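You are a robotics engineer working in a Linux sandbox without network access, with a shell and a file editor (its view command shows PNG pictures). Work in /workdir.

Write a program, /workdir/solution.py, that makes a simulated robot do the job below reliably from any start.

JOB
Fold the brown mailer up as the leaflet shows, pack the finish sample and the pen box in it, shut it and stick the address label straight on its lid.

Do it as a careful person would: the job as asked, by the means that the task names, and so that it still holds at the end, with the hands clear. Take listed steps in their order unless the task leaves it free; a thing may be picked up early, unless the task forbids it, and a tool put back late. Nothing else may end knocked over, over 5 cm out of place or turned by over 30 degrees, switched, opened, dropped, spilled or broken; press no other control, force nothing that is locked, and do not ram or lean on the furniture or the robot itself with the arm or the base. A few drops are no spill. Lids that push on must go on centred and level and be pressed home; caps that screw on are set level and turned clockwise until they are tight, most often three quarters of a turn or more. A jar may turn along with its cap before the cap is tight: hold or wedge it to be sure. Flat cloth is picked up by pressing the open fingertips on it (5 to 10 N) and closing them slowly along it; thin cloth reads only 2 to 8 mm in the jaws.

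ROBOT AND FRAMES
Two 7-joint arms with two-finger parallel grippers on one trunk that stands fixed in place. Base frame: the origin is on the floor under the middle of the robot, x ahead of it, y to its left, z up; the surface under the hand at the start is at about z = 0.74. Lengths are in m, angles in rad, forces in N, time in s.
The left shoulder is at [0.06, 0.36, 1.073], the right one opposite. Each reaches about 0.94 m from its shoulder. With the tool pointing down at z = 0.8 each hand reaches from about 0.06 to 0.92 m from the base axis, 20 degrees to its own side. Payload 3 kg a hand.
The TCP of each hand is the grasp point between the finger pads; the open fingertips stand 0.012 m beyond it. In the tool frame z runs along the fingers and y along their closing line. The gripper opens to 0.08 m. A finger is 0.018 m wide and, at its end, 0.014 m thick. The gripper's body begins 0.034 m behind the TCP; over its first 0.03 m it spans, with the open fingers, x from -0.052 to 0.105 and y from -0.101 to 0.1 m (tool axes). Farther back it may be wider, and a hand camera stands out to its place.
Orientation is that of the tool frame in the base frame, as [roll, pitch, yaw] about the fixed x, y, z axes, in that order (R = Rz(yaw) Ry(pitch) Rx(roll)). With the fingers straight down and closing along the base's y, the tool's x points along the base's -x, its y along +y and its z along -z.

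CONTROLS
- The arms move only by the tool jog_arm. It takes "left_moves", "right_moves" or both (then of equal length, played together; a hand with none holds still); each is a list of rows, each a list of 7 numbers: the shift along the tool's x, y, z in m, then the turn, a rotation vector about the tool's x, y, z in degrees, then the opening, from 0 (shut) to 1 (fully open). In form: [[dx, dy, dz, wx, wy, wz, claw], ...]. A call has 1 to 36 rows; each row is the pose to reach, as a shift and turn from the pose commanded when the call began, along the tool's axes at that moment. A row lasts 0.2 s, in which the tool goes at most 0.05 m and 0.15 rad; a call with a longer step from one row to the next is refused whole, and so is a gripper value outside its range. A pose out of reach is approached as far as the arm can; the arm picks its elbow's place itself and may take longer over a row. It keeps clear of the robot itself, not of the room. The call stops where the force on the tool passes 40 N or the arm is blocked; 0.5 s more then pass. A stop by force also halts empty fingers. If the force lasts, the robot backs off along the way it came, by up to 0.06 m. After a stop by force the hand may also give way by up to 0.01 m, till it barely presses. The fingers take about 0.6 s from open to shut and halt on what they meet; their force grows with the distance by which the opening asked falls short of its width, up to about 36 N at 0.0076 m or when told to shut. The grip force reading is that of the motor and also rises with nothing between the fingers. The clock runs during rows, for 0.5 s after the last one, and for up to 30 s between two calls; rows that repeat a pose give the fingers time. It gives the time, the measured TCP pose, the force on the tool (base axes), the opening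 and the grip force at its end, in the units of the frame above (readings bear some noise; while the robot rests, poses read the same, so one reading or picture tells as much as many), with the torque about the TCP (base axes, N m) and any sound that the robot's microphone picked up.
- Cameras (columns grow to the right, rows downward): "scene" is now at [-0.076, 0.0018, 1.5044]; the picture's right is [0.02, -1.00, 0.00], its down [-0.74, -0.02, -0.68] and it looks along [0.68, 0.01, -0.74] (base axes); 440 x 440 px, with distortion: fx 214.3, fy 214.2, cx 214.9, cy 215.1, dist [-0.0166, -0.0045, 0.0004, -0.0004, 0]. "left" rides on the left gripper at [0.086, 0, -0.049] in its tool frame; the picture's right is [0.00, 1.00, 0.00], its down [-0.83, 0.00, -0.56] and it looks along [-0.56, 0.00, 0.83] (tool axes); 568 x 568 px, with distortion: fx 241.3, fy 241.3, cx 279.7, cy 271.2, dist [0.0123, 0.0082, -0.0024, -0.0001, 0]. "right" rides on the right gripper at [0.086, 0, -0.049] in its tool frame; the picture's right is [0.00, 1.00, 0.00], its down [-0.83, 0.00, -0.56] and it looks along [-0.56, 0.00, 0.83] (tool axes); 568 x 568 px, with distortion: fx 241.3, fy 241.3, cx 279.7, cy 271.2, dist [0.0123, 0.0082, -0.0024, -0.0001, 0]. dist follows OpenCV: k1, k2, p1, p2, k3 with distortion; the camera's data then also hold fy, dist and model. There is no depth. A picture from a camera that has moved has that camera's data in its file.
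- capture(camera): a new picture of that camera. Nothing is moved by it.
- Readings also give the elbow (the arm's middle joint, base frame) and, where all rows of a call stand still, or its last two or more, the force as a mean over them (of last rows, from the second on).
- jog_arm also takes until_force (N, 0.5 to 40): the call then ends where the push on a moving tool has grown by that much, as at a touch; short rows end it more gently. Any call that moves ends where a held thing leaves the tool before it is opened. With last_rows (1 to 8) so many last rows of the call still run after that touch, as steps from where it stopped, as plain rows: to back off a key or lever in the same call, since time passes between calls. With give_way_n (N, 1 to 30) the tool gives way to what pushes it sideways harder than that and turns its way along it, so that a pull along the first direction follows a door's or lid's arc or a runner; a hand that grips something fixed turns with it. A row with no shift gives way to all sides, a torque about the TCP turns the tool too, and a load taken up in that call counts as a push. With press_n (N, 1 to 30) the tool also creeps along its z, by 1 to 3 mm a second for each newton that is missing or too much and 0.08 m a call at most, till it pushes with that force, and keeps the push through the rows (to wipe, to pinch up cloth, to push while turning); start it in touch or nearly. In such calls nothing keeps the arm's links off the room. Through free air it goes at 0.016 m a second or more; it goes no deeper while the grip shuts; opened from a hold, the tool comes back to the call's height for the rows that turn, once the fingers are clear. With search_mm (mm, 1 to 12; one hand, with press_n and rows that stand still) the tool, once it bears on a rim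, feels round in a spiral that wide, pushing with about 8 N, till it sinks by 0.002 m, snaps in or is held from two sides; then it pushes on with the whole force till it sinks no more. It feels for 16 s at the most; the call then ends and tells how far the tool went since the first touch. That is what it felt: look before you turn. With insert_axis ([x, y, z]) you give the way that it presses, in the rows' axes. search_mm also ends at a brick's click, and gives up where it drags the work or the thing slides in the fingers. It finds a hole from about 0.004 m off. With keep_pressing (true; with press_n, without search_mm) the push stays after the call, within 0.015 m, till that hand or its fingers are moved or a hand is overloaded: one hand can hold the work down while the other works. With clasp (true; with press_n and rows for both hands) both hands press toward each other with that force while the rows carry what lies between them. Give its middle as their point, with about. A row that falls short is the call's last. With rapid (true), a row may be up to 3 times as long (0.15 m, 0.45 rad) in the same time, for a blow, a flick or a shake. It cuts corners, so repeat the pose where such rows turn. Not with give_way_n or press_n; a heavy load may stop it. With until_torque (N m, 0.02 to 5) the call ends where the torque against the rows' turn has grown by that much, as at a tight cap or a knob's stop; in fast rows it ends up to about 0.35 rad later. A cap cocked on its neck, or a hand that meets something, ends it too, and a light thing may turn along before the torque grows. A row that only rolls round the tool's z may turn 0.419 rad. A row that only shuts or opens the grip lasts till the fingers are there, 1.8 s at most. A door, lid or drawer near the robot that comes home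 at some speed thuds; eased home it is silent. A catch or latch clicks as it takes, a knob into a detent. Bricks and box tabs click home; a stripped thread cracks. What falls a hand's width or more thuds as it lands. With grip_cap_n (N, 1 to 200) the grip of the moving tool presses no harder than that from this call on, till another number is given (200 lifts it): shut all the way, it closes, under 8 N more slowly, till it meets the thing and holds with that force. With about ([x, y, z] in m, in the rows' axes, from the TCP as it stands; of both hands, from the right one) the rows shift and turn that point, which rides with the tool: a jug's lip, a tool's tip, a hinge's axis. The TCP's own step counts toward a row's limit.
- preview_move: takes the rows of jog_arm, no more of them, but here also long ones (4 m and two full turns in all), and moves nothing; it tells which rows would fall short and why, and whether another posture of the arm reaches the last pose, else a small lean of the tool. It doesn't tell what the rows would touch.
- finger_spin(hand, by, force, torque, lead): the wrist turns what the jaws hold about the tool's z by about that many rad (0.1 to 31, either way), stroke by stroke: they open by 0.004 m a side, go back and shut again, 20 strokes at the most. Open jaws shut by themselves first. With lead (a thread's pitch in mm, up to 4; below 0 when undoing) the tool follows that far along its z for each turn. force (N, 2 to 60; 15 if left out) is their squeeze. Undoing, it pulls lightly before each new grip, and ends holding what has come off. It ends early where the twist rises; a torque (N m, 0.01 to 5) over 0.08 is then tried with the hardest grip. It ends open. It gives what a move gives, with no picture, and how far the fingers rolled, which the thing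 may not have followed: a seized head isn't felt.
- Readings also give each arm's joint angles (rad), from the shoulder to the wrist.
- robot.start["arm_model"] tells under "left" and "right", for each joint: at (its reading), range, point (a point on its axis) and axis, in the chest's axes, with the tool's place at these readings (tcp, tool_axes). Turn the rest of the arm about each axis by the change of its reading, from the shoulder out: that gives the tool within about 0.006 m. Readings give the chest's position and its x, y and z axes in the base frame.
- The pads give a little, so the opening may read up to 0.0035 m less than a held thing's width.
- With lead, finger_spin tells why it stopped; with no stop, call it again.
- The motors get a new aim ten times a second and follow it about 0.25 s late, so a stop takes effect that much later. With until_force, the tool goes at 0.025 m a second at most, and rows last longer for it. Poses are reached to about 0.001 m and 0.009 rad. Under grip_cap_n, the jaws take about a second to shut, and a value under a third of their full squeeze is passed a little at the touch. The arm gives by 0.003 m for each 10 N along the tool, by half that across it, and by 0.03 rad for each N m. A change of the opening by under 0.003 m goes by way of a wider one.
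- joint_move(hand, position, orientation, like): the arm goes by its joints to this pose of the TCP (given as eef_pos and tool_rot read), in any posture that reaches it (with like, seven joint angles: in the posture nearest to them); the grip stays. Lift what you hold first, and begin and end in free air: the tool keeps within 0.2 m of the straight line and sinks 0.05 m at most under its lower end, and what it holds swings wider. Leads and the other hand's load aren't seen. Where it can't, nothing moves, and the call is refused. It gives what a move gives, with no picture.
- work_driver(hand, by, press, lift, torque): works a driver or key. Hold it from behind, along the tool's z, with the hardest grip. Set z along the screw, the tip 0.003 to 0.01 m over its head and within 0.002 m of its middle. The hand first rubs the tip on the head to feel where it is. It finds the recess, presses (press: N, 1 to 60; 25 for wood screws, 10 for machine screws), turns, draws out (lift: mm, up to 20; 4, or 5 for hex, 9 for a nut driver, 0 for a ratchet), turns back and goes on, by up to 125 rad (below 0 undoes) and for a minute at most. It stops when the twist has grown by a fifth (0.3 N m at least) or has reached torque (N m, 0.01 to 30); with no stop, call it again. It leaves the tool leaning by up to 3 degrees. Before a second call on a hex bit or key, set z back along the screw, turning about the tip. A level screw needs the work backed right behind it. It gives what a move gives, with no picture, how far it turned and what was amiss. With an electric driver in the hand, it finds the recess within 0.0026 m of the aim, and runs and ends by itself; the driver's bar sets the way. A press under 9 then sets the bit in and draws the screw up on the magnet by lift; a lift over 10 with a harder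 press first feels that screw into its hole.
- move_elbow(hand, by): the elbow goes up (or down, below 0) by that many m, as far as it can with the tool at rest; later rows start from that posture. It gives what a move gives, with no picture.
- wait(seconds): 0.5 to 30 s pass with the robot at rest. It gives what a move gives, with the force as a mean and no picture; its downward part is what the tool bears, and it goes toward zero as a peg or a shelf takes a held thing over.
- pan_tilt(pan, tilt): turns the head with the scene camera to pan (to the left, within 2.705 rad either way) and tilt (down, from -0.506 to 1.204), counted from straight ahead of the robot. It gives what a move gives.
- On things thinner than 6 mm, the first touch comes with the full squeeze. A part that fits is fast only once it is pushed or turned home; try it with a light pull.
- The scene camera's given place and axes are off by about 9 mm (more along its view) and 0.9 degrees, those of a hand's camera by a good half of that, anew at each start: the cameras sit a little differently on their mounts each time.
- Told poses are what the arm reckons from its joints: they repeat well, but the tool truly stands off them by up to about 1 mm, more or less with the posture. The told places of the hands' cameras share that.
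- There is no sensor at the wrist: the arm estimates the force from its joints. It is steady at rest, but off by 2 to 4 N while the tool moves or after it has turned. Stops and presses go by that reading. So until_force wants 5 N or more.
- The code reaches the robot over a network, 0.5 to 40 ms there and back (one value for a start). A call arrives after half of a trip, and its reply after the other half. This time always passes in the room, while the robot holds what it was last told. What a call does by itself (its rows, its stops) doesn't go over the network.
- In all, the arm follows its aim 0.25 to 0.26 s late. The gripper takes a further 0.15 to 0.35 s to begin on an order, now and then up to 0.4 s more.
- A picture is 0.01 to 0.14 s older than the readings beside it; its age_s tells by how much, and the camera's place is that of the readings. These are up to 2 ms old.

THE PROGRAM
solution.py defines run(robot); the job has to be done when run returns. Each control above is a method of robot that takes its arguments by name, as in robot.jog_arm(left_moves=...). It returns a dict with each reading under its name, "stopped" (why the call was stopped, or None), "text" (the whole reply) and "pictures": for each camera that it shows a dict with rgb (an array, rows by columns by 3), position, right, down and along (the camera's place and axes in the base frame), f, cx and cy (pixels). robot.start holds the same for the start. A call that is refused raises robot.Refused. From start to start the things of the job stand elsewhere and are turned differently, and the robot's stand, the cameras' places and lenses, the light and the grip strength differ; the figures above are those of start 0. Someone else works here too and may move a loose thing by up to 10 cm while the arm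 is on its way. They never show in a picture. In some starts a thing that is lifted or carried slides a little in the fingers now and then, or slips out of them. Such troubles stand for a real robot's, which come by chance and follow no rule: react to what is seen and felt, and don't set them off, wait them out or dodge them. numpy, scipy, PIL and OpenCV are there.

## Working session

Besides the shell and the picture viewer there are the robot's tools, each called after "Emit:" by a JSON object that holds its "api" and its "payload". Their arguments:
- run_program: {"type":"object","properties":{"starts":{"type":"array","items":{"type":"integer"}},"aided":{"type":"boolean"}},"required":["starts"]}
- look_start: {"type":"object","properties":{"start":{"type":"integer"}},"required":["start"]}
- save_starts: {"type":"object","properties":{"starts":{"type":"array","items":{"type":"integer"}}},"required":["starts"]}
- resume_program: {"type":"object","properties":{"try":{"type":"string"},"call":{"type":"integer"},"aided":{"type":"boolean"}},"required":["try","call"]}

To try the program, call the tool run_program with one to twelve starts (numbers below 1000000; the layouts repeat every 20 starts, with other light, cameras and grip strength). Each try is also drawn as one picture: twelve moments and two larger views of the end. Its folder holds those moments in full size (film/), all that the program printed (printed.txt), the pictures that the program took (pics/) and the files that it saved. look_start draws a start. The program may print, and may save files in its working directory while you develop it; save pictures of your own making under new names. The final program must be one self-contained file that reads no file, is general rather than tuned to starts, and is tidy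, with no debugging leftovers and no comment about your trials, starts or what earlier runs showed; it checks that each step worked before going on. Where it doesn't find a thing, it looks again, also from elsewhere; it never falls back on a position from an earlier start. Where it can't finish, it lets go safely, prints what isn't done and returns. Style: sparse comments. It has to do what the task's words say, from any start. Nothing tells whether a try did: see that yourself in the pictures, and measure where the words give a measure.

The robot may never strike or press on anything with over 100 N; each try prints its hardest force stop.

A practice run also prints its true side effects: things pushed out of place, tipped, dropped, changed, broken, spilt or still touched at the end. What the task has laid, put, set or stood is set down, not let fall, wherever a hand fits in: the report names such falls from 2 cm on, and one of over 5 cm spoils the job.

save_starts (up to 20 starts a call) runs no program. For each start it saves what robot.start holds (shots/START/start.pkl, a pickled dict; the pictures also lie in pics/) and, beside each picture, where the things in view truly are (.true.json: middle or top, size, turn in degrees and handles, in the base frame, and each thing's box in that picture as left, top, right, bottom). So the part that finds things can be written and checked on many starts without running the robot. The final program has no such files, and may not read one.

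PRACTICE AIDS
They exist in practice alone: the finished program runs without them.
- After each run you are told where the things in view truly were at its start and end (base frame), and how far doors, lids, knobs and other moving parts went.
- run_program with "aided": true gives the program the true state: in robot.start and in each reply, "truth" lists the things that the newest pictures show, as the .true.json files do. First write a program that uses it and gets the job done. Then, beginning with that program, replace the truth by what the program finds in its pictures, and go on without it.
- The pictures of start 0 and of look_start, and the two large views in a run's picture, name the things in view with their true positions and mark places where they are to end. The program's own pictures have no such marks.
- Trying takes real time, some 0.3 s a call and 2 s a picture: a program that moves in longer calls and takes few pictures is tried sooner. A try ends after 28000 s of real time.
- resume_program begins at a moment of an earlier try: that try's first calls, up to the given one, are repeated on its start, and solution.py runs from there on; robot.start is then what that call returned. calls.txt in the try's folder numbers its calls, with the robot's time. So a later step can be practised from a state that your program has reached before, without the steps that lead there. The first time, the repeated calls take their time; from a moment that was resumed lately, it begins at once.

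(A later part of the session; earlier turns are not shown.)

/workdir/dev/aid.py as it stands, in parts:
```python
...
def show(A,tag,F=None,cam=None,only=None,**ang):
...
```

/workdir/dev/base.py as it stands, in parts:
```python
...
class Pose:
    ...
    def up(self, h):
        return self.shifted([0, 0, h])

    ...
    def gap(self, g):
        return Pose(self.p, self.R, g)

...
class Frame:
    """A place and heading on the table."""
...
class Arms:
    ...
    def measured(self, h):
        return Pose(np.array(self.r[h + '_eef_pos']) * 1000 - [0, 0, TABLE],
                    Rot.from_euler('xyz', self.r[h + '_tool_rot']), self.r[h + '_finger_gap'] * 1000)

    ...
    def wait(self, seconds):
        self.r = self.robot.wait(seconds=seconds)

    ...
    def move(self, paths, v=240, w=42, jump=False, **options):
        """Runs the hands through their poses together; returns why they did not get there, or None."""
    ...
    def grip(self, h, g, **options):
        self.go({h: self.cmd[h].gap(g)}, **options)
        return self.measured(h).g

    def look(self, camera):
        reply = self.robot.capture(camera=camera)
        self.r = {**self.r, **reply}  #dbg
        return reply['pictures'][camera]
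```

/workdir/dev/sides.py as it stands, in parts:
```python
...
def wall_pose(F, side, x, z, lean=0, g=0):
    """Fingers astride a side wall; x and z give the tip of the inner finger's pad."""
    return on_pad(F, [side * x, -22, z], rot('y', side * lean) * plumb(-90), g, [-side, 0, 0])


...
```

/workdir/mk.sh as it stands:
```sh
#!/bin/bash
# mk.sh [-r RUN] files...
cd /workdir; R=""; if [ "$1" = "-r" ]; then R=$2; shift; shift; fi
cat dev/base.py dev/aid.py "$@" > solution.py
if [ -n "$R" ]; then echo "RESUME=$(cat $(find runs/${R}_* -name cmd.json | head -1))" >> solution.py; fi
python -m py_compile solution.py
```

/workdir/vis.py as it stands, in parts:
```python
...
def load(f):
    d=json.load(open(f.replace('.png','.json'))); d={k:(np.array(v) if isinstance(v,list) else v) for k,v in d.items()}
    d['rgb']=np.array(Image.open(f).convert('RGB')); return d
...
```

Emit:
{"api": "resume_program", "payload": {"try": "047_start16", "call": 21, "aided": true}}

```text
start 16: the program ran to its end; ended at 279 s after 135 calls; force stops 1, the hardest at 49 N; side effects: parcel front is still touched; parcel right side is still touched; parcel right inner is still touched; picture: runs/056_start16/film.png
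truly, at the start (base frame, m): brown mailer middle [0.455, 0.114, 0.741], turned -66.0 degrees; finish sample middle [0.369, 0.372, 0.748], turned 56.0 degrees; brown mailer inside top [0.458, 0.116, 0.743], turned -66.0 degrees; pen box middle [0.522, 0.359, 0.748], turned -124.0 degrees; address label middle [0.426, -0.245, 0.815], turned -100.0 degrees; leaflet middle [0.815, 0.008, 0.873], turned -94.0 degrees; brown mailer left lid wing middle [0.563, 0.265, 0.741], turned to 0.0 degrees (shut 90.0, open 0.0); brown mailer left back ear middle [0.485, 0.24, 0.741], turned to 0.0 degrees (shut 90.0, open 0.0); brown mailer right inner wall middle [0.528, -0.048, 0.741], turned to -0.0 degrees (shut 90.0, open 0.0); brown mailer left inner wall middle [0.382, 0.276, 0.741], turned to -0.0 degrees (shut 90.0, open 0.0); brown mailer right back ear middle [0.569, 0.053, 0.741], turned to 0.0 degrees (shut 90.0, open 0.0); brown mailer right wall top middle [0.514, -0.019, 0.741], turned to -0.0 degrees (shut 90.0, open 0.0); brown mailer right lid wing middle [0.64, 0.094, 0.741], turned to 0.0 degrees (shut 90.0, open 0.0); brown mailer left wall top middle [0.395, 0.247, 0.741], turned to -0.0 degrees (shut 90.0, open 0.0); brown mailer right outer wall middle [0.501, 0.011, 0.741], turned to -0.0 degrees (shut 90.0, open 0.0); brown mailer left outer wall middle [0.408, 0.217, 0.741], turned to -0.0 degrees (shut 90.0, open 0.0)
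truly, at the end (base frame, m): brown mailer middle [0.471, 0.213, 0.741], turned -89.0 degrees; pen box middle [0.68, 0.401, 0.748], turned -124.0 degrees; brown mailer right wall top middle [0.472, 0.132, 0.804], turned to 20.5 degrees (shut 90.0, open 0.0); brown mailer right inner wall middle [0.471, 0.16, 0.795], turned to 92.3 degrees (shut 90.0, open 0.0); brown mailer right front ear middle [0.44, 0.141, 0.771], turned to 111.6 degrees (shut 90.0, open 0.0); brown mailer right outer wall middle [0.472, 0.13, 0.771], turned to 91.1 degrees (shut 90.0, open 0.0); brown mailer left front ear middle [0.44, 0.293, 0.771], turned to 88.9 degrees (shut 90.0, open 0.0); brown mailer front wall middle [0.418, 0.213, 0.771], turned to 87.1 degrees (shut 90.0, open 0.0); brown mailer right back ear middle [0.513, 0.145, 0.774], turned to 119.7 degrees (shut 90.0, open 0.0); brown mailer left outer wall middle [0.47, 0.326, 0.742], turned to 0.7 degrees (shut 90.0, open 0.0); brown mailer back wall middle [0.531, 0.214, 0.77], turned to 72.8 degrees (shut 90.0, open 0.0); brown mailer right lid wing middle [0.555, 0.12, 0.846], turned to 1.4 degrees (shut 90.0, open 0.0); brown mailer left back ear middle [0.516, 0.311, 0.773], turned to 40.2 degrees (shut 90.0, open 0.0); brown mailer left wall top middle [0.469, 0.358, 0.744], turned to 38.2 degrees (shut 90.0, open 0.0); brown mailer lid middle [0.554, 0.214, 0.846], turned to 0.6 degrees (shut 90.0, open 0.0); brown mailer left inner wall middle [0.469, 0.383, 0.764], turned to 0.1 degrees (shut 90.0, open 0.0)
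truly, parts that move: brown mailer left lid wing turns from 90 (shut) to 0 (open) degrees: 0 at the start, 0 to 35.2 on the way, 9.7 at the end; brown mailer left back ear turns from 90 (shut) to 0 (open) degrees: 0 at the start, -1.1 to 78.5 on the way, 40.2 at the end; brown mailer right inner wall turns from 90 (shut) to 0 (open) degrees: -0 at the start, -0 to 92.3 on the way, 92.3 at the end; brown mailer left inner wall turns from 90 (shut) to 0 (open) degrees: -0 at the start, -0.3 to 11.1 on the way, 0.1 at the end; brown mailer right back ear turns from 90 (shut) to 0 (open) degrees: 0 at the start, -6.7 to 172 on the way, 119.7 at the end; brown mailer right wall top turns from 90 (shut) to 0 (open) degrees: -0 at the start, -0 to 61.8 on the way, 20.5 at the end; brown mailer right lid wing turns from 90 (shut) to 0 (open) degrees: 0 at the start, 0 to 2.6 on the way, 1.4 at the end; brown mailer left wall top turns from 90 (shut) to 0 (open) degrees: -0 at the start, -0 to 51.6 on the way, 38.2 at the end
-1 -8|71.9)
half t=197 M(3 1 2) 1/0 RFE=19 l(-1 -2 6|2.6) r(0 -3 -8|71.6)
in t=199 M(3 0 1) 0/0 RFE=144 l(-3 -4 8|2.6) r(1 -1 -7|71.9)
pinch t=201 M(3 0 1) 0/0 RFE=172 l(0 -4 5|2.6) r(1 0 -9|4.6)
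free t=204 M(4 0 2) 0/0 RFE=94 l(-1 -3 5|2.6) r(0 -1 -8|71.6)
behind t=206 M(4 0 2) 0/0  l(-1 -3 6|2.6) r(-1 -1 -8|71.6)
half t=208 M(4 0 2) 0/0 LLW=12 RBE=26 l(-1 -3 5|2.6) r(1 0 -9|71.6)
in t=210 M(2 1 2) 1/0 BW=87 L=2 RBE=138 l(-1 0 3|2.6) r(2 -2 -9|71.9)
pinch t=212 M(3 1 1) 0/0 L=10 RBE=172 RLW=3 l(-2 0 4|2.6) r(3 0 -8|4.3)
beside t=218 M(-1 4 2) -4/0  l(-4 -4 3|77.5) r(1 -1 -7|4.0) q[0.0,0.3,-0.2,2.5,1.2,1.0,-1.3] [0.6,0.7,0.0,2.0,1.7,0.7,0.6]
under t=221 M(-1 7 55) -4/18 BW=70 l(-3 -4 4|77.5) r(1 -1 -8|4.0)
down t=223 M(-2 3 11) -3/6 BW=91 LIW=11 LLW=10 LOW=3 LWT=52 ROW=5 l(-5 -3 -1|77.9) r(2 -1 -3|4.0)
up t=224 M(-3 3 6) -3/3 BW=88 LOW? l(-3 -4 4|77.5) r(-1 -1 -5|4.0)
over t=227 M(-3 4 5) -4/2 BW=88 FW=73 LFE=87 ROW=2 l(-1 -3 3|49.5) r(-1 -2 -5|4.0) q[0.3,0.3,0.1,2.5,1.5,0.6,-1.0] [0.6,0.7,0.0,2.0,1.7,0.7,0.6]
off t=230 M(-3 4 5) -4/2 LIW=0 LOW=0 LWT=38 l(-2 -3 4|0.0) r(-1 -4 -3|4.0)
rolled t=234 M(-2 4 2) -4/0 BW=88 FW=73 LFE=89 l(0 -2 2|28.4) r(0 -2 -6|4.0)
pinch t=237 M(1 4 5) -3/3 BW=91 FW=71 l(-3 -5 2|2.6) r(3 -1 -6|4.0)
z9.8 t=241 M(1 -1 1) -1/0 BW=88 FW=93 l(-4 3 20|2.6) r(1 -4 -7|4.3)
seated t=244 M(-1 4 2) -3/0 FW=74 LOW=1 LWT? LIW? l(-1 1 -2|35.6) r(1 -1 -8|4.0)
taken t=252 M(-2 0 1) -2/0 FW=86 l(3 3 1|2.6) r(-2 -2 -8|4.0) q[0.5,0.2,-0.0,2.6,1.5,0.4,-2.5] [0.6,0.7,0.0,2.0,1.7,0.7,0.6]
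free t=257 M(-6 1 2) 0/0 BW=79 RBE? l(1 4 3|2.6) r(2 0 -9|71.9)
carried t=259 M(-6 1 2) 0/0 FW=88 l(-2 1 1|2.6) r(2 -1 -8|71.9) q[0.4,0.2,-0.1,2.7,1.4,0.4,-2.6] [0.5,0.5,0.1,2.5,2.0,0.8,0.2]
beside t=264 M(-6 0 2) 0/0 BW=77 l(-1 2 4|2.6) r(0 -1 -5|78.2) q[0.4,0.2,-0.1,2.7,1.4,0.4,-2.6] [0.5,0.4,0.1,2.3,1.8,0.7,-1.1]
under t=266 M(-6 -13 38) 0/40 FW=48 RBE=104 l(-1 4 -3|2.6) r(-1 -3 -4|78.2)
down t=268 M(-6 1 2) 0/0 FW=88 RIW=6 RLW=1 ROW=32 RWT=7 l(-2 5 3|2.6) r(1 -2 -5|78.2)
up t=270 M(-6 0 1) 0/0 ROW=84 l(-2 2 3|2.6) r(0 -1 -5|78.2)
over t=272 M(-7 0 1) 0/0 BW=70 L=1 RBE=98 RFE=105 RIW=66 ROW=91 RWT=62 l(-3 3 3|2.6) r(-1 -2 6|49.2) q[0.4,0.2,-0.1,2.7,1.4,0.4,-2.6] [0.8,0.6,0.2,1.9,1.5,0.3,-0.5]
off t=274 M(-6 -1 2) 0/0 RBE=87 RFE=94 RIW=32 ROW=45 RWT=34 l(0 2 4|2.6) r(-1 -1 -5|0.0)
STOP 278.9 stopped in row 20 (right hand): the force on the tool passed its limit at 49 N (the readin [] []
FAILED a move was cut short: stopped in row 20 (right hand): the force on the
```

```bash
cd /workdir && head -48 runs/056_start16/printed.txt | cut -c1-170; cat runs/056_start16/calls.txt | head -5
```

```text
under t=48 M(0 4 24) 0/15 BW=6 FW=2 L=9 l(0 3 8|55.8) r(0 0 3|54.5)
fgrip t=60 M(1 -7 11) 0/9 FW=45 L=2 l(1 3 -1|55.8) r(1 0 4|2.6)
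STOP 63.9 stopped in row 9 (right hand): the force on the tool changed by as much as was asked; the  [] []
r34 t=64 M(1 1 2) 0/0 BW=0 FW=89 L=0 l(-1 2 -2|55.8) r(-1 0 2|2.6)
f68 t=67 M(1 -1 2) 0/0 FW=65 l(1 1 0|55.8) r(2 1 2|2.6)
fw0 t=73 M(0 -1 5) 0/2  l(-1 -1 13|55.8) r(0 -1 -1|35.6)
STOP 77.4 stopped in row 9 (right hand): the force on the tool changed by as much as was asked; the  [] []
fw148 t=88 M(1 18 1) 1/0 FW=121 l(0 3 0|55.8) r(0 -1 1|36.0)
loose t=90 M(1 25 1) 2/0 FW=72 l(0 1 0|55.8) r(0 0 -1|35.6)
tipped t=96 M(4 -2 3) 0/24 FW=101 l(2 5 -1|38.0) r(-1 -1 1|2.6)
in t=98 M(4 -3 3) 0/22 BW=-11 L=-8 TF=-2 l(1 5 -2|38.0) r(0 -3 3|2.6)
shut t=107 M(5 7 1) 0/0 BW=1 FW=73 L=7 TF=43 l(1 4 -2|3.3) r(0 -1 -2|59.7)
STOP 111.9 stopped in row 13 (left hand): the force on the tool changed by as much as was asked; the  [] []
r21 t=112 M(5 0 1) 0/0 L=0 TF=89 l(-2 -1 3|3.0) r(-1 -2 -2|59.7)
flap t=115 M(6 0 2) 0/0 FW=89 TF=61 l(2 -3 1|3.0) r(-2 -1 -1|2.6)
(45, 50, -8, 0.4) t=117 M(7 -4 8) 1/6 BW=25 FW=106 L=14 TF=8 l(-1 5 3|3.3) r(-1 -6 -3|2.6)
(86, 68, 3, 0.9) t=119 M(6 -2 3) 1/1 BW=81 FW=86 L=9 TF=-19 l(2 2 3|3.0) r(-2 -2 -2|2.6)
(42, 56, 2, 1) t=121 M(8 -1 4) 0/1 BW=41 FW=87 L=3 TF=13 l(1 0 1|3.0) r(0 0 0|2.6)
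relaxed t=122 M(8 -1 2) 1/1 FW=78 l(0 0 1|3.0) r(0 0 0|23.8)
held t=126 M(8 -1 2) 1/0 FW=73 ROW=-2 l(1 -2 3|3.0) r(0 -6 20|57.8)
b100 t=129 M(8 -1 5) 1/1 BW=96 L=5 RIW=2 ROW=-5 RWT=2 TF=-19 l(1 -1 0|3.0) r(0 -5 19|57.8)
b153 t=131 M(7 -2 4) 1/2 BW=138 LOW=2 L=13 RBE=-2 TF=-25 l(4 3 4|3.3) r(-1 -3 18|57.8)
b84 t=139 M(8 -1 4) 1/0 BW=81 L=2 ROW=-3 TF=2 l(-1 -2 1|3.0) r(-1 -4 17|57.8)
bfree t=142 M(7 0 2) 1/0 BW=79 RIW=0 ROW=-1 RWT=0 l(-1 -1 -1|50.5) r(-2 -1 16|57.8)
taken t=150 M(9 1 2) 0/0 BW=74 FW=88 L=0 l(-2 -2 1|0.0) r(0 0 4|2.6) q[-0.8,-0.5,0.9,2.8,0.6,0.8,-1.1] [0.7,0.5,0.1,2.2,0.9,0.4,-2.1]
carried t=152 M(9 1 2) 0/0 LOW=0 l(-1 -3 2|0.0) r(-2 0 3|2.6) q[-0.8,-0.5,0.9,2.8,0.6,0.8,-1.1] [0.8,0.5,0.2,2.2,1.2,0.1,-1.9]
behind t=157 M(9 1 2) 0/0  l(-3 -6 4|71.6) r(-2 1 2|2.6)
half t=158 M(9 2 2) 0/0 LFE=15 l(-3 -7 5|71.3) r(-2 1 2|2.6)
in t=160 M(10 1 1) 0/0 LFE=121 l(-4 -3 4|71.6) r(2 -1 3|2.6)
pinch t=162 M(9 1 1) 0/0 LFE=172 l(-1 -6 4|3.0) r(0 -1 3|2.6)
free t=166 M(9 1 2) 0/0 LFE=94 l(0 -4 5|71.9) r(0 -1 2|2.6)
behind t=168 M(9 1 2) 0/0  l(-4 -4 3|71.9) r(0 0 2|2.6)
half t=169 M(9 1 1) 0/0 BW=79 LBE=14 l(-5 -2 6|71.9) r(3 -2 3|2.6)
in t=171 M(22 8 1) -9/0 LBE=76 LLW=24 l(-15 -3 14|71.9) r(9 0 4|5.0)
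pinch t=173 M(22 8 1) -9/0 BW=82 LBE=74 LLW=35 l(-10 -2 12|0.0) r(9 0 4|5.0)
free t=178 M(9 2 2) 0/0 BW=76 LBE=41 l(1 -5 2|71.9) r(-1 0 2|2.6)
taken t=190 M(4 0 2) 0/0 BW=73 FW=88 l(-1 -1 2|2.6) r(-2 0 0|35.6) q[0.4,0.2,0.1,2.6,1.5,0.3,-2.5] [0.7,0.2,0.2,2.5,1.2,0.2,-1.9]
behind t=196 M(4 0 2) 0/0  l(-1 -3 6|2.6) r(0 -1 -8|71.9)
half t=197 M(3 1 2) 1/0 RFE=19 l(-1 -2 6|2.6) r(0 -3 -8|71.6)
in t=199 M(3 0 1) 0/0 RFE=144 l(-3 -4 8|2.6) r(1 -1 -7|71.9)
pinch t=201 M(3 0 1) 0/0 RFE=172 l(0 -4 5|2.6) r(1 0 -9|4.6)
free t=204 M(4 0 2) 0/0 RFE=94 l(-1 -3 5|2.6) r(0 -1 -8|71.6)
behind t=206 M(4 0 2) 0/0  l(-1 -3 6|2.6) r(-1 -1 -8|71.6)
half t=208 M(4 0 2) 0/0 LLW=12 RBE=26 l(-1 -3 5|2.6) r(1 0 -9|71.6)
in t=210 M(2 1 2) 1/0 BW=87 L=2 RBE=138 l(-1 0 3|2.6) r(2 -2 -9|71.9)
pinch t=212 M(3 1 1) 0/0 L=10 RBE=172 RLW=3 l(-2 0 4|2.6) r(3 0 -8|4.3)
beside t=218 M(-1 4 2) -4/0  l(-4 -4 3|77.5) r(1 -1 -7|4.0) q[0.0,0.3,-0.2,2.5,1.2,1.0,-1.3] [0.6,0.7,0.0,2.0,1.7,0.7,0.6]
under t=221 M(-1 7 55) -4/18 BW=70 l(-3 -4 4|77.5) r(1 -1 -8|4.0)
1 2.6 s jog_arm
2 3.7 s jog_arm
3 5.4 s jog_arm
4 7.3 s jog_arm
5 8.7 s jog_arm
```

View /workdir/runs/056_start16/film.png

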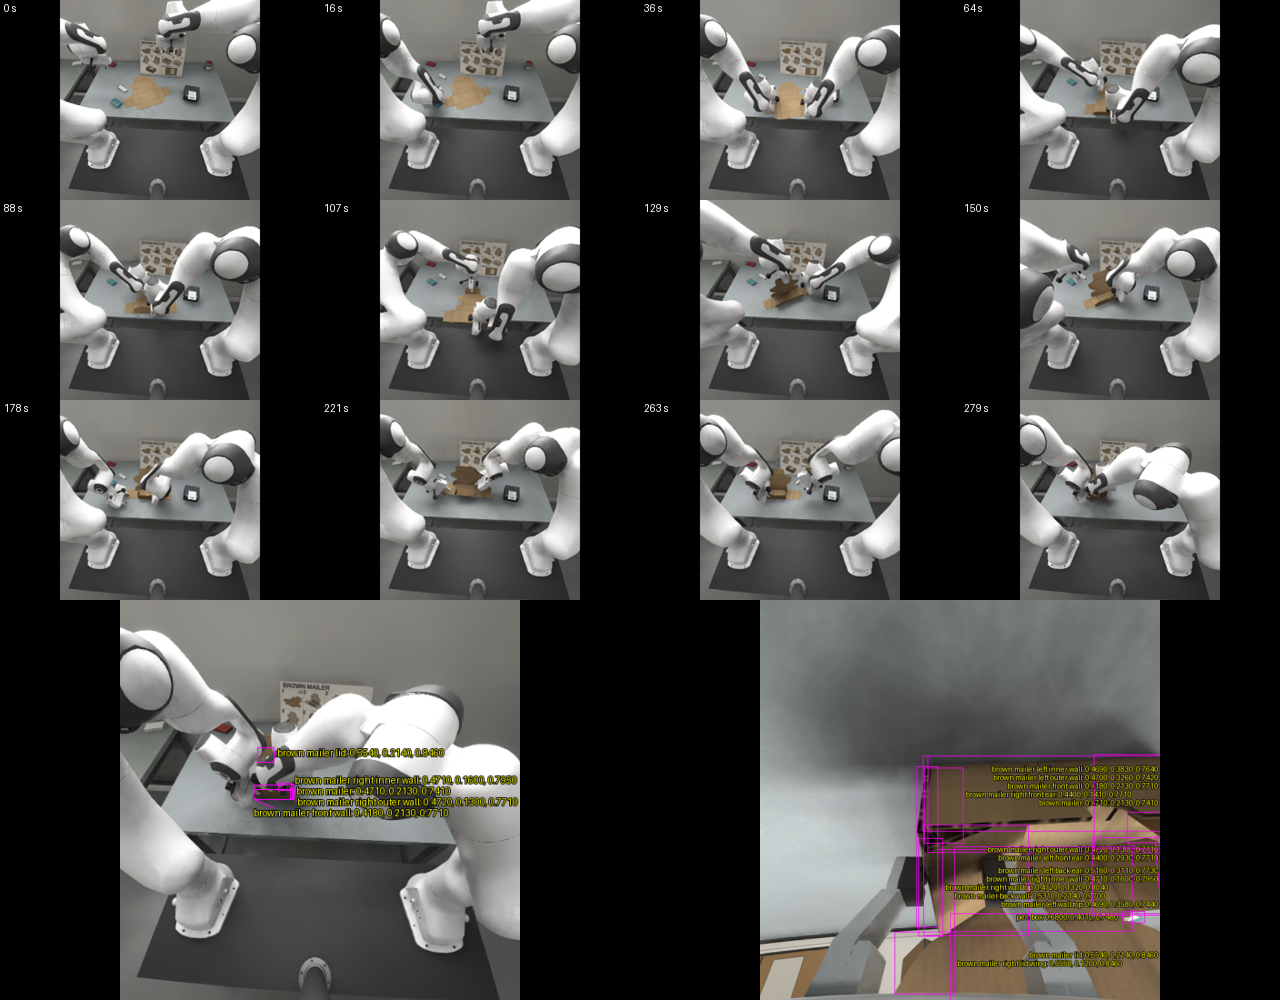

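```bash
cd /workdir && for r in 050 051 052 053 054 055; do echo "== $r"; grep -v "^STOP" runs/${r}_*/printed.txt | cut -c1-135 | sed 's/ q\[.*//' | tail -22; done
```

```text
== 050
beside t=96 M(0 0 2) 0/0 FW=90 LFE=96 [0.0 0.6 -0.0] l(-1 0 2|77.5) r(-2 -1 5|2.6)
under t=98 M(0 -2 53) 0/15 FW=75 [0.0 0.6 -0.0] l(-3 0 -1|77.5) r(-1 -1 1|2.6)
down t=99 M(0 0 2) 0/0 FW=90 [34.7 6.5 5.5] l(-1 1 -3|77.5) r(1 0 5|2.6)
up t=101 M(1 0 2) 0/0  [88.2 5.8 5.0] l(-3 1 -1|77.5) r(0 -1 4|2.6)
off t=104 M(0 0 2) 0/0  [40.2 1.3 1.4] l(-2 1 0|0.0) r(0 0 3|2.6)
(142, 76, 55) t=106 M(2 1 1) 0/0  [20.9 28.4 45.9] l(-5 1 3|0.0) r(4 0 3|2.6)
(112, 78, 55, 30) t=108 M(1 1 1) 0/0  [32.7 25.5 64.8] l(-3 -2 1|30.4) r(2 0 3|2.6)
(82, 82, 50, 50) t=109 M(4 1 1) -1/0 LFE=99 [25.8 94.9 34.9] l(-11 0 6|50.5) r(7 -1 4|2.6)
(68, 80, 45, 52) t=110 M(5 1 2) -1/0 LFE=149 [31.0 115.7 18.4] l(-15 1 9|52.8) r(10 -2 4|2.6)
(56, 76, 40, 52) t=111 M(2 1 2) 0/0  [28.9 117.0 37.4] l(-6 -2 4|52.1) r(4 -1 2|2.6)
(52, 68, 30, 50) t=113 M(0 0 2) 0/0 LFE=141 [26.0 109.2 44.8] l(-1 2 1|50.2) r(-2 -1 3|2.6)
(49, 60, 22, 46) t=114 M(0 0 1) 0/0  [25.8 108.5 44.9] l(-1 0 0|46.2) r(-1 -1 4|2.6)
(50, 50, 15, 42) t=115 M(0 0 2) 0/0  [25.5 108.1 44.9] l(-1 0 -1|42.2) r(-1 -1 3|2.6)
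(52, 42, 8, 37) t=116 M(0 0 1) 0/0 LFE=143 [26.7 104.6 44.2] l(0 2 4|37.6) r(-1 -1 4|2.6)
(60, 28, 0, 28) t=117 M(0 -2 1) 0/0 FW=93 LFE=134 [21.1 103.2 46.0] l(0 3 24|29.0) r(-1 2 4|2.6)
pinch t=120 M(0 0 1) 1/0 BW=0 FW=90 LFE=130 [20.3 117.2 51.3] l(0 2 2|0.0) r(0 -2 4|2.6)
z14.6 t=121 M(0 0 1) 1/0 BW=0 FW=90 LFE=134 [22.2 126.1 52.4] l(1 3 2|0.0) r(1 -1 5|2.6)
z10.2 t=122 M(0 0 1) 1/0 BW=0 FW=90 [14.2 131.4 49.9] l(-1 1 5|0.0) r(0 -1 5|2.6)
z6.8 t=123 M(0 0 1) 1/0 BW=0 FW=90 [3.1 134.5 47.2] l(-2 1 7|0.0) r(1 0 4|2.6)
open t=126 M(0 0 2) 0/0 BW=0 FW=90 LFE=139 [19.2 100.8 41.1] l(0 2 -3|30.0) r(0 0 4|2.6)
== 051
under t=98 M(0 0 54) 0/15 FW=75 [0.0 0.6 -0.0] l(-3 0 -1|77.5) r(0 0 1|2.6)
down t=99 M(0 0 2) 0/0 FW=90 [35.0 6.2 5.3] l(-1 1 -2|77.5) r(-1 0 4|2.6)
up t=101 M(1 -1 1) 0/0  [88.2 5.9 5.0] l(-3 2 -1|77.5) r(0 -1 2|2.6)
120 t=102 M(1 -1 2) 0/0  [90.6 17.6 12.8] l(-4 0 0|49.8) r(2 -1 2|2.6)
150 t=104 M(1 -1 2) 0/0  [90.6 52.8 12.1] l(-4 0 4|49.5) r(0 0 2|2.6)
175 t=105 M(1 -1 1) 0/0  [90.6 91.8 8.9] l(-3 -2 1|49.5) r(2 -1 2|2.6)
190 t=106 M(1 -1 1) 0/0  [90.7 100.0 20.4] l(-3 0 5|49.2) r(2 0 1|2.6)
off t=108 M(1 -1 1) 0/0 LFE=93 [49.3 49.6 6.3] l(-2 -1 1|0.0) r(1 -1 3|2.6)
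(112, 86, 50, 30) t=110 M(1 -1 1) 0/0  [50.6 54.6 6.4] l(-4 0 2|29.7) r(0 0 1|2.6)
(82, 88, 45, 52) t=111 M(1 -1 2) 0/0  [61.8 64.0 7.7] l(-4 0 0|51.5) r(-1 0 2|2.6)
(68, 84, 45, 52) t=112 M(1 -1 2) 0/0  [68.9 68.4 8.2] l(-4 0 1|51.5) r(0 -1 1|2.6)
(56, 76, 40, 52) t=113 M(1 -1 1) 0/0  [74.9 75.5 9.2] l(-3 0 0|51.5) r(-1 -1 2|2.6)
(52, 68, 30, 50) t=114 M(1 -1 1) 0/0  [75.3 83.8 11.3] l(-2 -1 2|49.8) r(-1 -1 3|2.6)
(49, 60, 22, 46) t=116 M(1 -1 1) 0/0  [80.0 90.7 11.9] l(-3 2 0|45.9) r(0 0 2|2.6)
(50, 50, 15, 42) t=117 M(1 -1 1) 0/0  [81.1 75.8 41.6] l(-2 1 6|42.2) r(-2 0 4|2.6)
(52, 42, 8, 37) t=118 M(0 0 1) 0/0  [84.3 66.3 64.2] l(0 1 4|37.3) r(-2 0 2|2.6)
(60, 28, 0, 28) t=120 M(0 0 2) 1/0 LFE=89 [88.6 90.5 64.3] l(1 2 2|28.7) r(-2 -1 3|2.6)
pinch t=122 M(-2 0 1) 1/0 BW=0 FW=90 [89.0 92.7 69.9] l(9 0 4|20.5) r(-8 1 2|2.6)
z22.8 t=123 M(-2 0 1) 1/0 BW=0 FW=90 [89.0 92.6 70.1] l(6 -5 22|21.1) r(-9 1 2|2.6)
z19.6 t=124 M(-2 0 1) 1/0 BW=0 FW=90 [89.0 92.6 70.1] l(7 -5 28|21.8) r(-7 1 2|2.6)
z15.3 t=126 M(-2 0 1) 1/0 BW=0 FW=90 [89.0 92.4 70.4] l(8 -2 28|23.1) r(-7 1 2|2.6)
open t=128 M(0 0 2) 1/0 BW=0 FW=90 [87.7 81.3 67.5] l(3 0 -1|30.7) r(-2 0 2|2.6)
== 052
low z26.5 f1 t=129 M(0 0 2) 0/0 FW=90 LFE=89 [88.3 88.4 62.9] l(1 0 1|39.6) r(0 0 2|2.6)
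(62, 28, 0, 26) z28.7 f1 t=131 M(0 0 2) 0/0  [88.6 87.2 70.5] l(0 1 0|25.7) r(-1 0 2|2.6)
(67, 31, 0, 20) z31.2 f1 t=132 M(-1 0 2) 1/0  [88.8 88.3 74.5] l(3 1 0|20.1) r(-2 0 2|2.6)
(71, 34, 0, 14) z34.8 f10 t=133 M(-1 0 3) 1/1  [89.0 81.6 86.0] l(-2 2 -1|15.8) r(1 0 3|2.6)
(76, 37, 0, 8) z36.8 f7 t=135 M(-1 0 3) 0/1  [90.1 66.6 113.2] l(0 1 -2|9.2) r(0 0 3|2.6)
pinch z36.5 f14 t=137 M(-1 0 3) 0/1  [90.1 67.1 112.8] l(1 1 -1|9.2) r(0 0 4|2.6)
30 z34.0 f14 t=138 M(0 0 1) 0/0  [90.0 70.3 109.8] l(-1 -1 13|9.2) r(-2 0 3|2.6)
22 z28.2 f15 t=139 M(0 0 1) 0/0  [90.1 81.6 98.8] l(-1 1 18|9.2) r(-1 0 3|2.6) heard: click
15 z21.2 f15 t=141 M(0 0 1) 0/0  [89.9 84.6 95.9] l(-2 1 17|9.6) r(0 0 2|2.6)
11 z17.0 f15 t=141 M(0 0 1) 0/0  [89.9 85.9 94.6] l(-2 1 16|9.2) r(1 -1 2|2.6)
7 z15.7 f14 t=142 M(0 0 1) 0/0  [89.8 87.3 93.2] l(-4 1 23|9.2) r(0 -1 2|2.6)
open z15.8 f0 t=144 M(0 0 2) 0/0  [89.5 87.6 91.7] l(-1 1 1|40.3) r(1 0 2|2.6)
wide z15.9 f0 t=146 M(0 0 1) 0/0  [89.5 87.6 91.7] l(0 1 0|79.9) r(0 0 2|2.6)
== 053
128 t=68 M(0 0 2) -0/1  [128.6] l(-2 -1 12|55.8) r(0 -2 3|36.0)
132 t=68 M(0 0 2) -0/0  [132.0] l(-1 -1 13|55.8) r(0 -2 4|36.0)
136 t=69 M(0 0 1) -0/0  [134.9] l(-2 -1 13|55.8) r(1 -3 4|36.0)
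139 t=70 M(0 0 1) -0/0 LFE=-2 RFE=-2 [137.1] l(-1 -1 12|55.8) r(1 -3 6|36.0)
held 1 t=71 M(0 0 1) -0/0 LFE=-4 RFE=-4 [137.8] l(-1 -1 12|55.8) r(1 -3 5|36.0)
free t=73 M(0 0 2) -0/0 LFE=-1 RFE=-1 [76.1] l(0 -1 12|55.8) r(1 1 1|35.6)
4s t=78 M(0 0 2) -0/0  [76.0] l(-1 -2 12|55.8) r(1 1 1|35.6)
held 10 t=90 M(0 0 1) -0/0 LFE=-4 RFE=-4 [137.7] l(-1 -1 12|55.8) r(1 -2 4|36.0)
free t=92 M(0 0 2) -0/0 LFE=-1 RFE=-1 [81.8] l(-1 0 11|55.8) r(0 0 1|35.6)
4s t=97 M(0 0 2) -0/0  [81.8] l(-1 0 12|55.8) r(0 0 1|35.6)
held 30 t=130 M(0 0 1) -0/0 LFE=-5 RFE=-5 [138.1] l(-1 1 11|55.8) r(0 -4 4|36.0)
free t=132 M(0 0 2) -0/0 LFE=-1 RFE=-1 [82.2] l(-1 1 11|55.8) r(0 1 0|35.6)
4s t=136 M(0 0 2) -0/0  [82.2] l(-1 1 12|55.8) r(0 1 1|35.6)
held 30 t=169 M(0 0 1) -0/0 LFE=-4 RFE=-4 [138.1] l(0 1 12|55.8) r(0 -4 4|36.0)
free t=171 M(0 0 2) -0/0 LFE=-1 RFE=-1 [82.2] l(0 1 12|55.8) r(0 2 2|35.6)
4s t=175 M(0 0 2) -0/0  [82.2] l(0 2 11|55.8) r(0 2 2|35.6)
held 30 t=207 M(0 0 2) -0/0  [98.9] l(-1 2 11|55.8) r(-1 0 2|35.6)
free t=209 M(0 0 2) -0/0  [82.2] l(0 3 11|55.8) r(0 2 0|35.6)
4s t=213 M(0 0 2) -0/0  [82.2] l(-1 3 11|55.8) r(0 2 0|35.6)
== 054
carried t=233 M(-1 1 2) 0/1 BW=79 FW=87 L=7 RFE=96 [0.2 0.4] l(-1 -3 2|2.6) r(2 -1 -9|72.3)
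beside t=239 M(-1 1 2) 0/0 FW=89 [0.0 0.2 0.3] l(-1 -4 2|2.6) r(0 -2 -6|78.2)
under t=241 M(-6 1 15) 0/7 LOW=3 LWT=3 RBE=95 [0.0 0.2 0.3] l(-2 -2 3|2.6) r(0 -2 -5|78.2)
down t=243 M(-2 1 3) 0/1 LOW=1 LWT=1 [34.2 7.5 6.1] l(-3 -4 4|2.6) r(0 -3 -6|78.2)
up t=244 M(-2 1 3) 0/1  [87.8 6.6 5.5] l(-2 -4 3|2.6) r(1 -1 -7|78.2)
over t=247 M(-2 1 2) 0/1 BW=78 [90.5 70.3 55.0] l(-3 -4 3|2.6) r(-1 -1 0|49.8)
off t=250 M(-1 1 2) 0/1  [47.0 33.8 24.7] l(-3 -2 1|2.6) r(0 -2 -6|0.0)
rolled t=255 M(-1 1 2) 0/1 BW=79 FW=90 RBE=89 RFE=93 [88.7 69.0 88.7] l(0 -2 0|2.6) r(-1 0 -3|27.1)
pinch t=257 M(0 0 3) 0/0 BW=79 FW=89 RFE=90 [90.2 62.9 116.7] l(0 -2 3|2.6) r(2 -1 -6|8.9)
z18.8 t=261 M(-1 1 2) 0/0 BW=80 FW=89 [90.3 62.3 117.4] l(-1 -3 2|2.6) r(0 -1 3|8.9)
{}
== 055
roll14 z37.5 f14 t=138 M(0 0 5) 0/3 LFE=90 [80.6 90.0 67.3 112.6] l(1 -1 -1|9.2) r(0 2 5|2.6)
25 z30.9 f14 t=139 M(1 -1 2) -1/1  [80.1 90.0 67.2 112.7] l(1 1 18|9.2) r(-1 5 4|2.6)
14 z19.6 f15 t=141 M(1 -2 2) -1/0  [79.9 90.1 65.9 114.0] l(-1 0 16|9.2) r(0 4 5|2.6)
6 z18.0 f14 t=142 M(1 -2 1) -1/0  [80.0 90.1 64.9 114.9] l(-4 -2 35|9.2) r(-1 4 5|2.6)
roll11 z28.2 f14 t=145 M(-3 0 8) 0/4 ROW=3 [80.2 90.2 63.1 116.7] l(-5 1 -6|9.2) r(4 -1 6|2.6)
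25 z25.1 f14 t=146 M(-2 0 6) 0/3  [80.3 90.2 63.3 116.4] l(-2 0 -1|9.2) r(0 0 6|2.6)
14 z18.3 f13 t=148 M(0 0 1) 0/0 ROW=1 [80.2 90.1 64.9 114.9] l(-1 -2 13|9.2) r(-1 3 5|2.6)
6 z17.8 f14 t=149 M(0 -2 1) 0/0  [80.3 90.1 66.1 113.8] l(-5 -7 34|9.2) r(-1 4 3|2.6)
roll9 z27.9 f15 t=151 M(-4 -1 7) 1/3 ROW=3 [80.5 90.1 65.0 114.8] l(-6 1 -5|9.6) r(6 -2 7|2.6)
25 z24.9 f14 t=152 M(-3 -1 5) 1/2  [80.6 90.1 65.9 114.0] l(-4 0 0|9.2) r(1 0 7|2.6)
14 z18.1 f13 t=154 M(0 -2 1) 0/0 ROW=1 [80.8 90.0 67.7 112.3] l(-5 -3 12|9.2) r(2 0 1|2.6)
6 z17.5 f14 t=155 M(0 -2 1) 0/0  [81.1 90.1 70.6 109.5] l(-6 -5 34|9.2) r(1 3 1|2.6)
roll7 z27.7 f15 t=158 M(-4 -1 7) 1/3  [82.3 90.0 68.4 111.6] l(-6 2 -7|9.6) r(5 -2 6|2.6)
25 z24.3 f15 t=159 M(-2 -1 5) 1/2  [82.5 89.9 69.1 110.9] l(-4 2 0|9.2) r(1 -1 5|2.6)
14 z17.5 f14 t=160 M(0 -2 1) 1/0  [82.8 90.0 72.3 107.8] l(-2 -1 10|9.2) r(-1 1 2|2.6)
6 z16.0 f14 t=162 M(0 -2 1) 0/0  [83.0 89.8 85.7 94.7] l(-4 -3 29|9.2) r(1 2 3|2.6) heard: click
click
```

```bash
cd /workdir && tail -12 runs/054_*/calls.txt; ls runs/054_*; cat dev/e4.py; cat runs/054_*/printed.txt | tail -8 | cut -c1-250; python -c "
import json,glob
d=json.load(open(glob.glob('runs/054_*/cmd.json')[0]))
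for k in list(d)[-5:]: print(k,d[k])"
```

```text
100 238.7 s jog_arm
101 240.0 s jog_arm
102 241.1 s jog_arm
103 242.6 s jog_arm
104 244.3 s jog_arm
105 247.1 s jog_arm
106 249.3 s jog_arm
107 250.0 s jog_arm
108 254.6 s jog_arm
109 257.1 s jog_arm
110 261.2 s jog_arm
111 261.9 s jog_arm
calls.txt
cmd.json
film
film.png
printed.txt
solution.py
def trial(robot):
    A=Arms(robot); G=Frame(428.5,126,-90); h='left'
    FINE.extend(['FW','LOW','LWT','LIW'])
    def at(*k): return wall_pose(G,-1,*k)
    def sh(t): show(A,'%s z%.1f f%.0f'%(t,A.measured(h).p[2]-12,A.r[h+'_finger_force']),G)
    for roll in (14,11,9,7,5,3):
        A.go({'right':holding(G,1,roll).up(4)}); sh('roll%d'%roll)
        for z in (25,14,6):
            A.move({h:at(79.8,z)},v=10); sh(z)
            if 'click' in A.r['text']: print(A.r.get('heard')); return
        A.go({h:at(79.8,30)},v=20)
up t=244 M(-2 1 3) 0/1  [87.8 6.6 5.5] l(-2 -4 3|2.6) r(1 -1 -7|78.2)
over t=247 M(-2 1 2) 0/1 BW=78 [90.5 70.3 55.0] l(-3 -4 3|2.6) r(-1 -1 0|49.8) q[0.3,0.2,-0.0,2.7,1.3,0.4,-2.5] [0.6,0.7,0.4,1.9,1.4,0.2,-0.4]
off t=250 M(-1 1 2) 0/1  [47.0 33.8 24.7] l(-3 -2 1|2.6) r(0 -2 -6|0.0)
rolled t=255 M(-1 1 2) 0/1 BW=79 FW=90 RBE=89 RFE=93 [88.7 69.0 88.7] l(0 -2 0|2.6) r(-1 0 -3|27.1)
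pinch t=257 M(0 0 3) 0/0 BW=79 FW=89 RFE=90 [90.2 62.9 116.7] l(0 -2 3|2.6) r(2 -1 -6|8.9)
STOP 261.2 stopped in row 18 (right hand): the force on the tool changed by as much as was asked; the [] []
z18.8 t=261 M(-1 1 2) 0/0 BW=80 FW=89 [90.3 62.3 117.4] l(-1 -3 2|2.6) r(0 -1 3|8.9)
{}
250.00 {'left': [418.5, 261.88084, 57.46255, 1.99042, 1.99042, -0.42308, 0.0], 'right': [453.0, 25.80747, 91.71345, 0.0, -2.84725, -1.32769, 0.0]}
254.60 {'left': [418.5, 261.88084, 57.46255, 1.99042, 1.99042, -0.42308, 0.0], 'right': [453.0, 131.0, 38.0, 0.0, -3.14159, -0.0, 28.0]}
257.10 {'left': [418.5, 261.88084, 57.46255, 1.99042, 1.99042, -0.42308, 0.0], 'right': [453.0, 125.2, 49.0, 0.0, -3.14159, -0.0, 0.0]}
261.20 {'left': [418.5, 261.9, 58.2, 1.98917, 1.99192, -0.41346, 0.0], 'right': [456.0, 126.4, 30.8, -0.00567, 3.13458, 0.01035, 0.0]}
261.90 {'left': [418.5, 261.9, 58.2, 1.98917, 1.99192, -0.41346, 0.0], 'right': [456.0, 126.4, 30.8, -0.00567, 3.13458, 0.01035, 0.0]}
```

```bash
cd /workdir && cat > dev/e4.py <<'E'
def trial(robot):
    A=Arms(robot); G=Frame(475,205,-90); h='right'
    FINE.extend(['FW','BW','ROW','RWT','RIW'])
    def at(*k): return wall_pose(G,1,*k)
    def sh(t): show(A,'%s z%.1f f%.0f'%(t,A.measured(h).p[2]-12,A.r[h+'_finger_force']),G)
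    A.look('right'); sh('0')
    for z in (20,12,8,5):
        A.move({h:at(79.8,z)},v=10); sh(z)
    for g in (8,11,14,18):
        P=at(79.8,5).gap(g); A.move({h:P}); A.wait(0.5); sh('g%d'%g)
    A.move({h:at(79.8,5)}); A.wait(0.5); sh('shut')
    A.look('left'); A.look('right')
E
./mk.sh -r 054 dev/drag.py dev/front.py dev/sides.py dev/e4.py
```

```text
(no output)
```

Emit:
{"api": "resume_program", "payload": {"try": "054_start16", "call": 109, "aided": true}}

```text
start 16: the program ran to its end; ended at 274 s after 17 calls; force stops 0; side effects: parcel front is still touched; parcel right side is still touched; parcel right inner is still touched; parcel right roll is still touched; picture: runs/057_start16/film.png
truly, at the start (base frame, m): brown mailer middle [0.455, 0.114, 0.741], turned -66.0 degrees; finish sample middle [0.369, 0.372, 0.748], turned 56.0 degrees; brown mailer inside top [0.458, 0.116, 0.743], turned -66.0 degrees; pen box middle [0.522, 0.359, 0.748], turned -124.0 degrees; address label middle [0.426, -0.245, 0.815], turned -100.0 degrees; leaflet middle [0.815, 0.008, 0.873], turned -94.0 degrees; brown mailer left lid wing middle [0.563, 0.265, 0.741], turned to 0.0 degrees (shut 90.0, open 0.0); brown mailer left back ear middle [0.485, 0.24, 0.741], turned to 0.0 degrees (shut 90.0, open 0.0); brown mailer right inner wall middle [0.528, -0.048, 0.741], turned to -0.0 degrees (shut 90.0, open 0.0); brown mailer left inner wall middle [0.382, 0.276, 0.741], turned to -0.0 degrees (shut 90.0, open 0.0); brown mailer right back ear middle [0.569, 0.053, 0.741], turned to 0.0 degrees (shut 90.0, open 0.0); brown mailer right wall top middle [0.514, -0.019, 0.741], turned to -0.0 degrees (shut 90.0, open 0.0);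 brown mailer right lid wing middle [0.64, 0.094, 0.741], turned to 0.0 degrees (shut 90.0, open 0.0); brown mailer left wall top middle [0.395, 0.247, 0.741], turned to -0.0 degrees (shut 90.0, open 0.0); brown mailer right outer wall middle [0.501, 0.011, 0.741], turned to -0.0 degrees (shut 90.0, open 0.0); brown mailer left outer wall middle [0.408, 0.217, 0.741], turned to -0.0 degrees (shut 90.0, open 0.0)
truly, at the end (base frame, m): brown mailer middle [0.471, 0.206, 0.742], turned -90.0 degrees; brown mailer inside top [0.475, 0.206, 0.744], turned -90.0 degrees; brown mailer right front ear middle [0.442, 0.126, 0.77], turned to 89.8 degrees (shut 90.0, open 0.0); brown mailer right outer wall middle [0.471, 0.123, 0.771], turned to 90.3 degrees (shut 90.0, open 0.0); brown mailer right inner wall middle [0.471, 0.129, 0.775], turned to 117.1 degrees (shut 90.0, open 0.0); brown mailer right wall top middle [0.471, 0.126, 0.802], turned to 62.6 degrees (shut 90.0, open 0.0); brown mailer right back ear middle [0.505, 0.126, 0.773], turned to 89.8 degrees (shut 90.0, open 0.0); brown mailer left front ear middle [0.419, 0.308, 0.771], turned to 0.0 degrees (shut 90.0, open 0.0); brown mailer front wall middle [0.419, 0.206, 0.771], turned to 89.3 degrees (shut 90.0, open 0.0); brown mailer left outer wall middle [0.47, 0.319, 0.743], turned to 0.7 degrees (shut 90.0, open 0.0); brown mailer back wall middle [0.527, 0.206, 0.771], turned to 80.5 degrees (shut 90.0, open 0.0); brown mailer right lid wing middle [0.535, 0.112, 0.85], turned to 0.7 degrees (shut 90.0, open 0.0); brown mailer left back ear middle [0.527, 0.309, 0.77], turned to -1.2 degrees (shut 90.0, open 0.0); brown mailer lid middle [0.534, 0.206, 0.85], turned to 7.0 degrees (shut 90.0, open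 0.0); brown mailer tuck flap middle [0.538, 0.205, 0.926], turned to -0.6 degrees (shut 90.0, open 0.0); leaflet middle [0.815, 0.008, 0.873], turned -94.0 degrees
truly, parts that move: brown mailer left lid wing turns from 90 (shut) to 0 (open) degrees: 0 at the start, 0 to 0.3 on the way, 0.3 at the end; brown mailer left back ear turns from 90 (shut) to 0 (open) degrees: 0 at the start, -1.3 to 0 on the way, -1.2 at the end; brown mailer right inner wall turns from 90 (shut) to 0 (open) degrees: -0 at the start, -0 to 118 on the way, 117.1 at the end; brown mailer left inner wall turns from 90 (shut) to 0 (open) degrees: -0 at the start, -0 to 0.5 on the way, 0.5 at the end; brown mailer right back ear turns from 90 (shut) to 0 (open) degrees: 0 at the start, 0 to 96 on the way, 89.8 at the end; brown mailer right wall top turns from 90 (shut) to 0 (open) degrees: -0 at the start, -0 to 70.3 on the way, 62.6 at the end; brown mailer right lid wing turns from 90 (shut) to 0 (open) degrees: 0 at the start, 0 to 0.7 on the way, 0.7 at the end; brown mailer left wall top turns from 90 (shut) to 0 (open) degrees: -0 at the start, -0 to 3.4 on the way, 1.2 at the end
0 z36.3 f21 t=257 M(0 -5 3) 0/0 L=7 RBE=90 RFE=90 [89.2 79.0 90.2 62.9 116.7] l(0 -2 3|2.6) r(2 -1 -6|8.9)
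20 z31.9 f21 t=259 M(-1 -4 2) 0/0  [89.2 79.7 90.4 61.7 118.0] l(-3 -1 -2|2.6) r(7 -6 20|8.9)
12 z24.5 f21 t=261 M(-1 -4 2) 0/0  [89.2 79.9 90.4 62.1 117.6] l(-3 -2 -1|2.6) r(6 -4 20|8.9)
8 z20.5 f21 t=262 M(-2 -4 2) 0/1  [89.2 80.0 90.3 62.5 117.2] l(-3 -3 -1|2.6) r(6 -1 20|8.9)
5 z18.8 f21 t=263 M(-2 -4 2) 0/0  [89.2 80.1 90.3 62.8 116.9] l(-3 -2 0|2.6) r(7 -1 22|8.9)
g8 z19.0 f21 t=265 M(-1 -4 2) 0/0  [89.2 80.4 90.3 62.4 117.3] l(-2 -4 2|2.6) r(2 1 -4|8.9)
g11 z19.1 f1 t=267 M(-1 -4 2) 0/0  [89.1 80.4 90.1 61.7 115.2] l(-1 -4 2|2.6) r(-1 0 -2|11.2)
g14 z19.0 f0 t=269 M(-1 -4 2) 0/0  [89.2 80.4 89.9 61.9 113.2] l(-2 -4 1|2.6) r(0 0 -1|14.5)
g18 z19.3 f0 t=271 M(-1 -4 2) 0/0  [89.1 80.4 89.7 61.5 110.7] l(-2 -4 2|2.6) r(0 0 -3|18.5)
shut z19.0 f24 t=274 M(-1 -4 2) 0/0  [89.3 80.5 90.3 62.6 117.1] l(-2 -2 1|2.6) r(1 0 -4|8.9)
```

```bash
cd /workdir && cat > dev/e4.py <<'E'
def trial(robot):
    A=Arms(robot); G=Frame(475,205,-90); h='right'
    FINE.extend(['FW','BW','ROW','RWT','RIW'])
    def at(*k): return wall_pose(G,1,*k)
    def sh(t): show(A,'%s z%.1f f%.0f'%(t,A.measured(h).p[2]-12,A.r[h+'_finger_force']),G)
    A.look('right'); sh('0')
    A.grip(h,11); sh('g')
    for z in (20,14,10,7):
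        A.move({h:at(79.8,z).gap(11)},v=10); sh(z)
    A.move({h:A.cmd[h]}); sh('still')
    A.move({h:A.cmd[h].up(-3)},v=10); sh('4')
    A.move({h:A.cmd[h]}); sh('still'); print([k for k in A.r if k not in robot.start])
    A.look('left'); A.look('right')
E
./mk.sh -r 054 dev/drag.py dev/front.py dev/sides.py dev/e4.py
```

```text
(no output)
```

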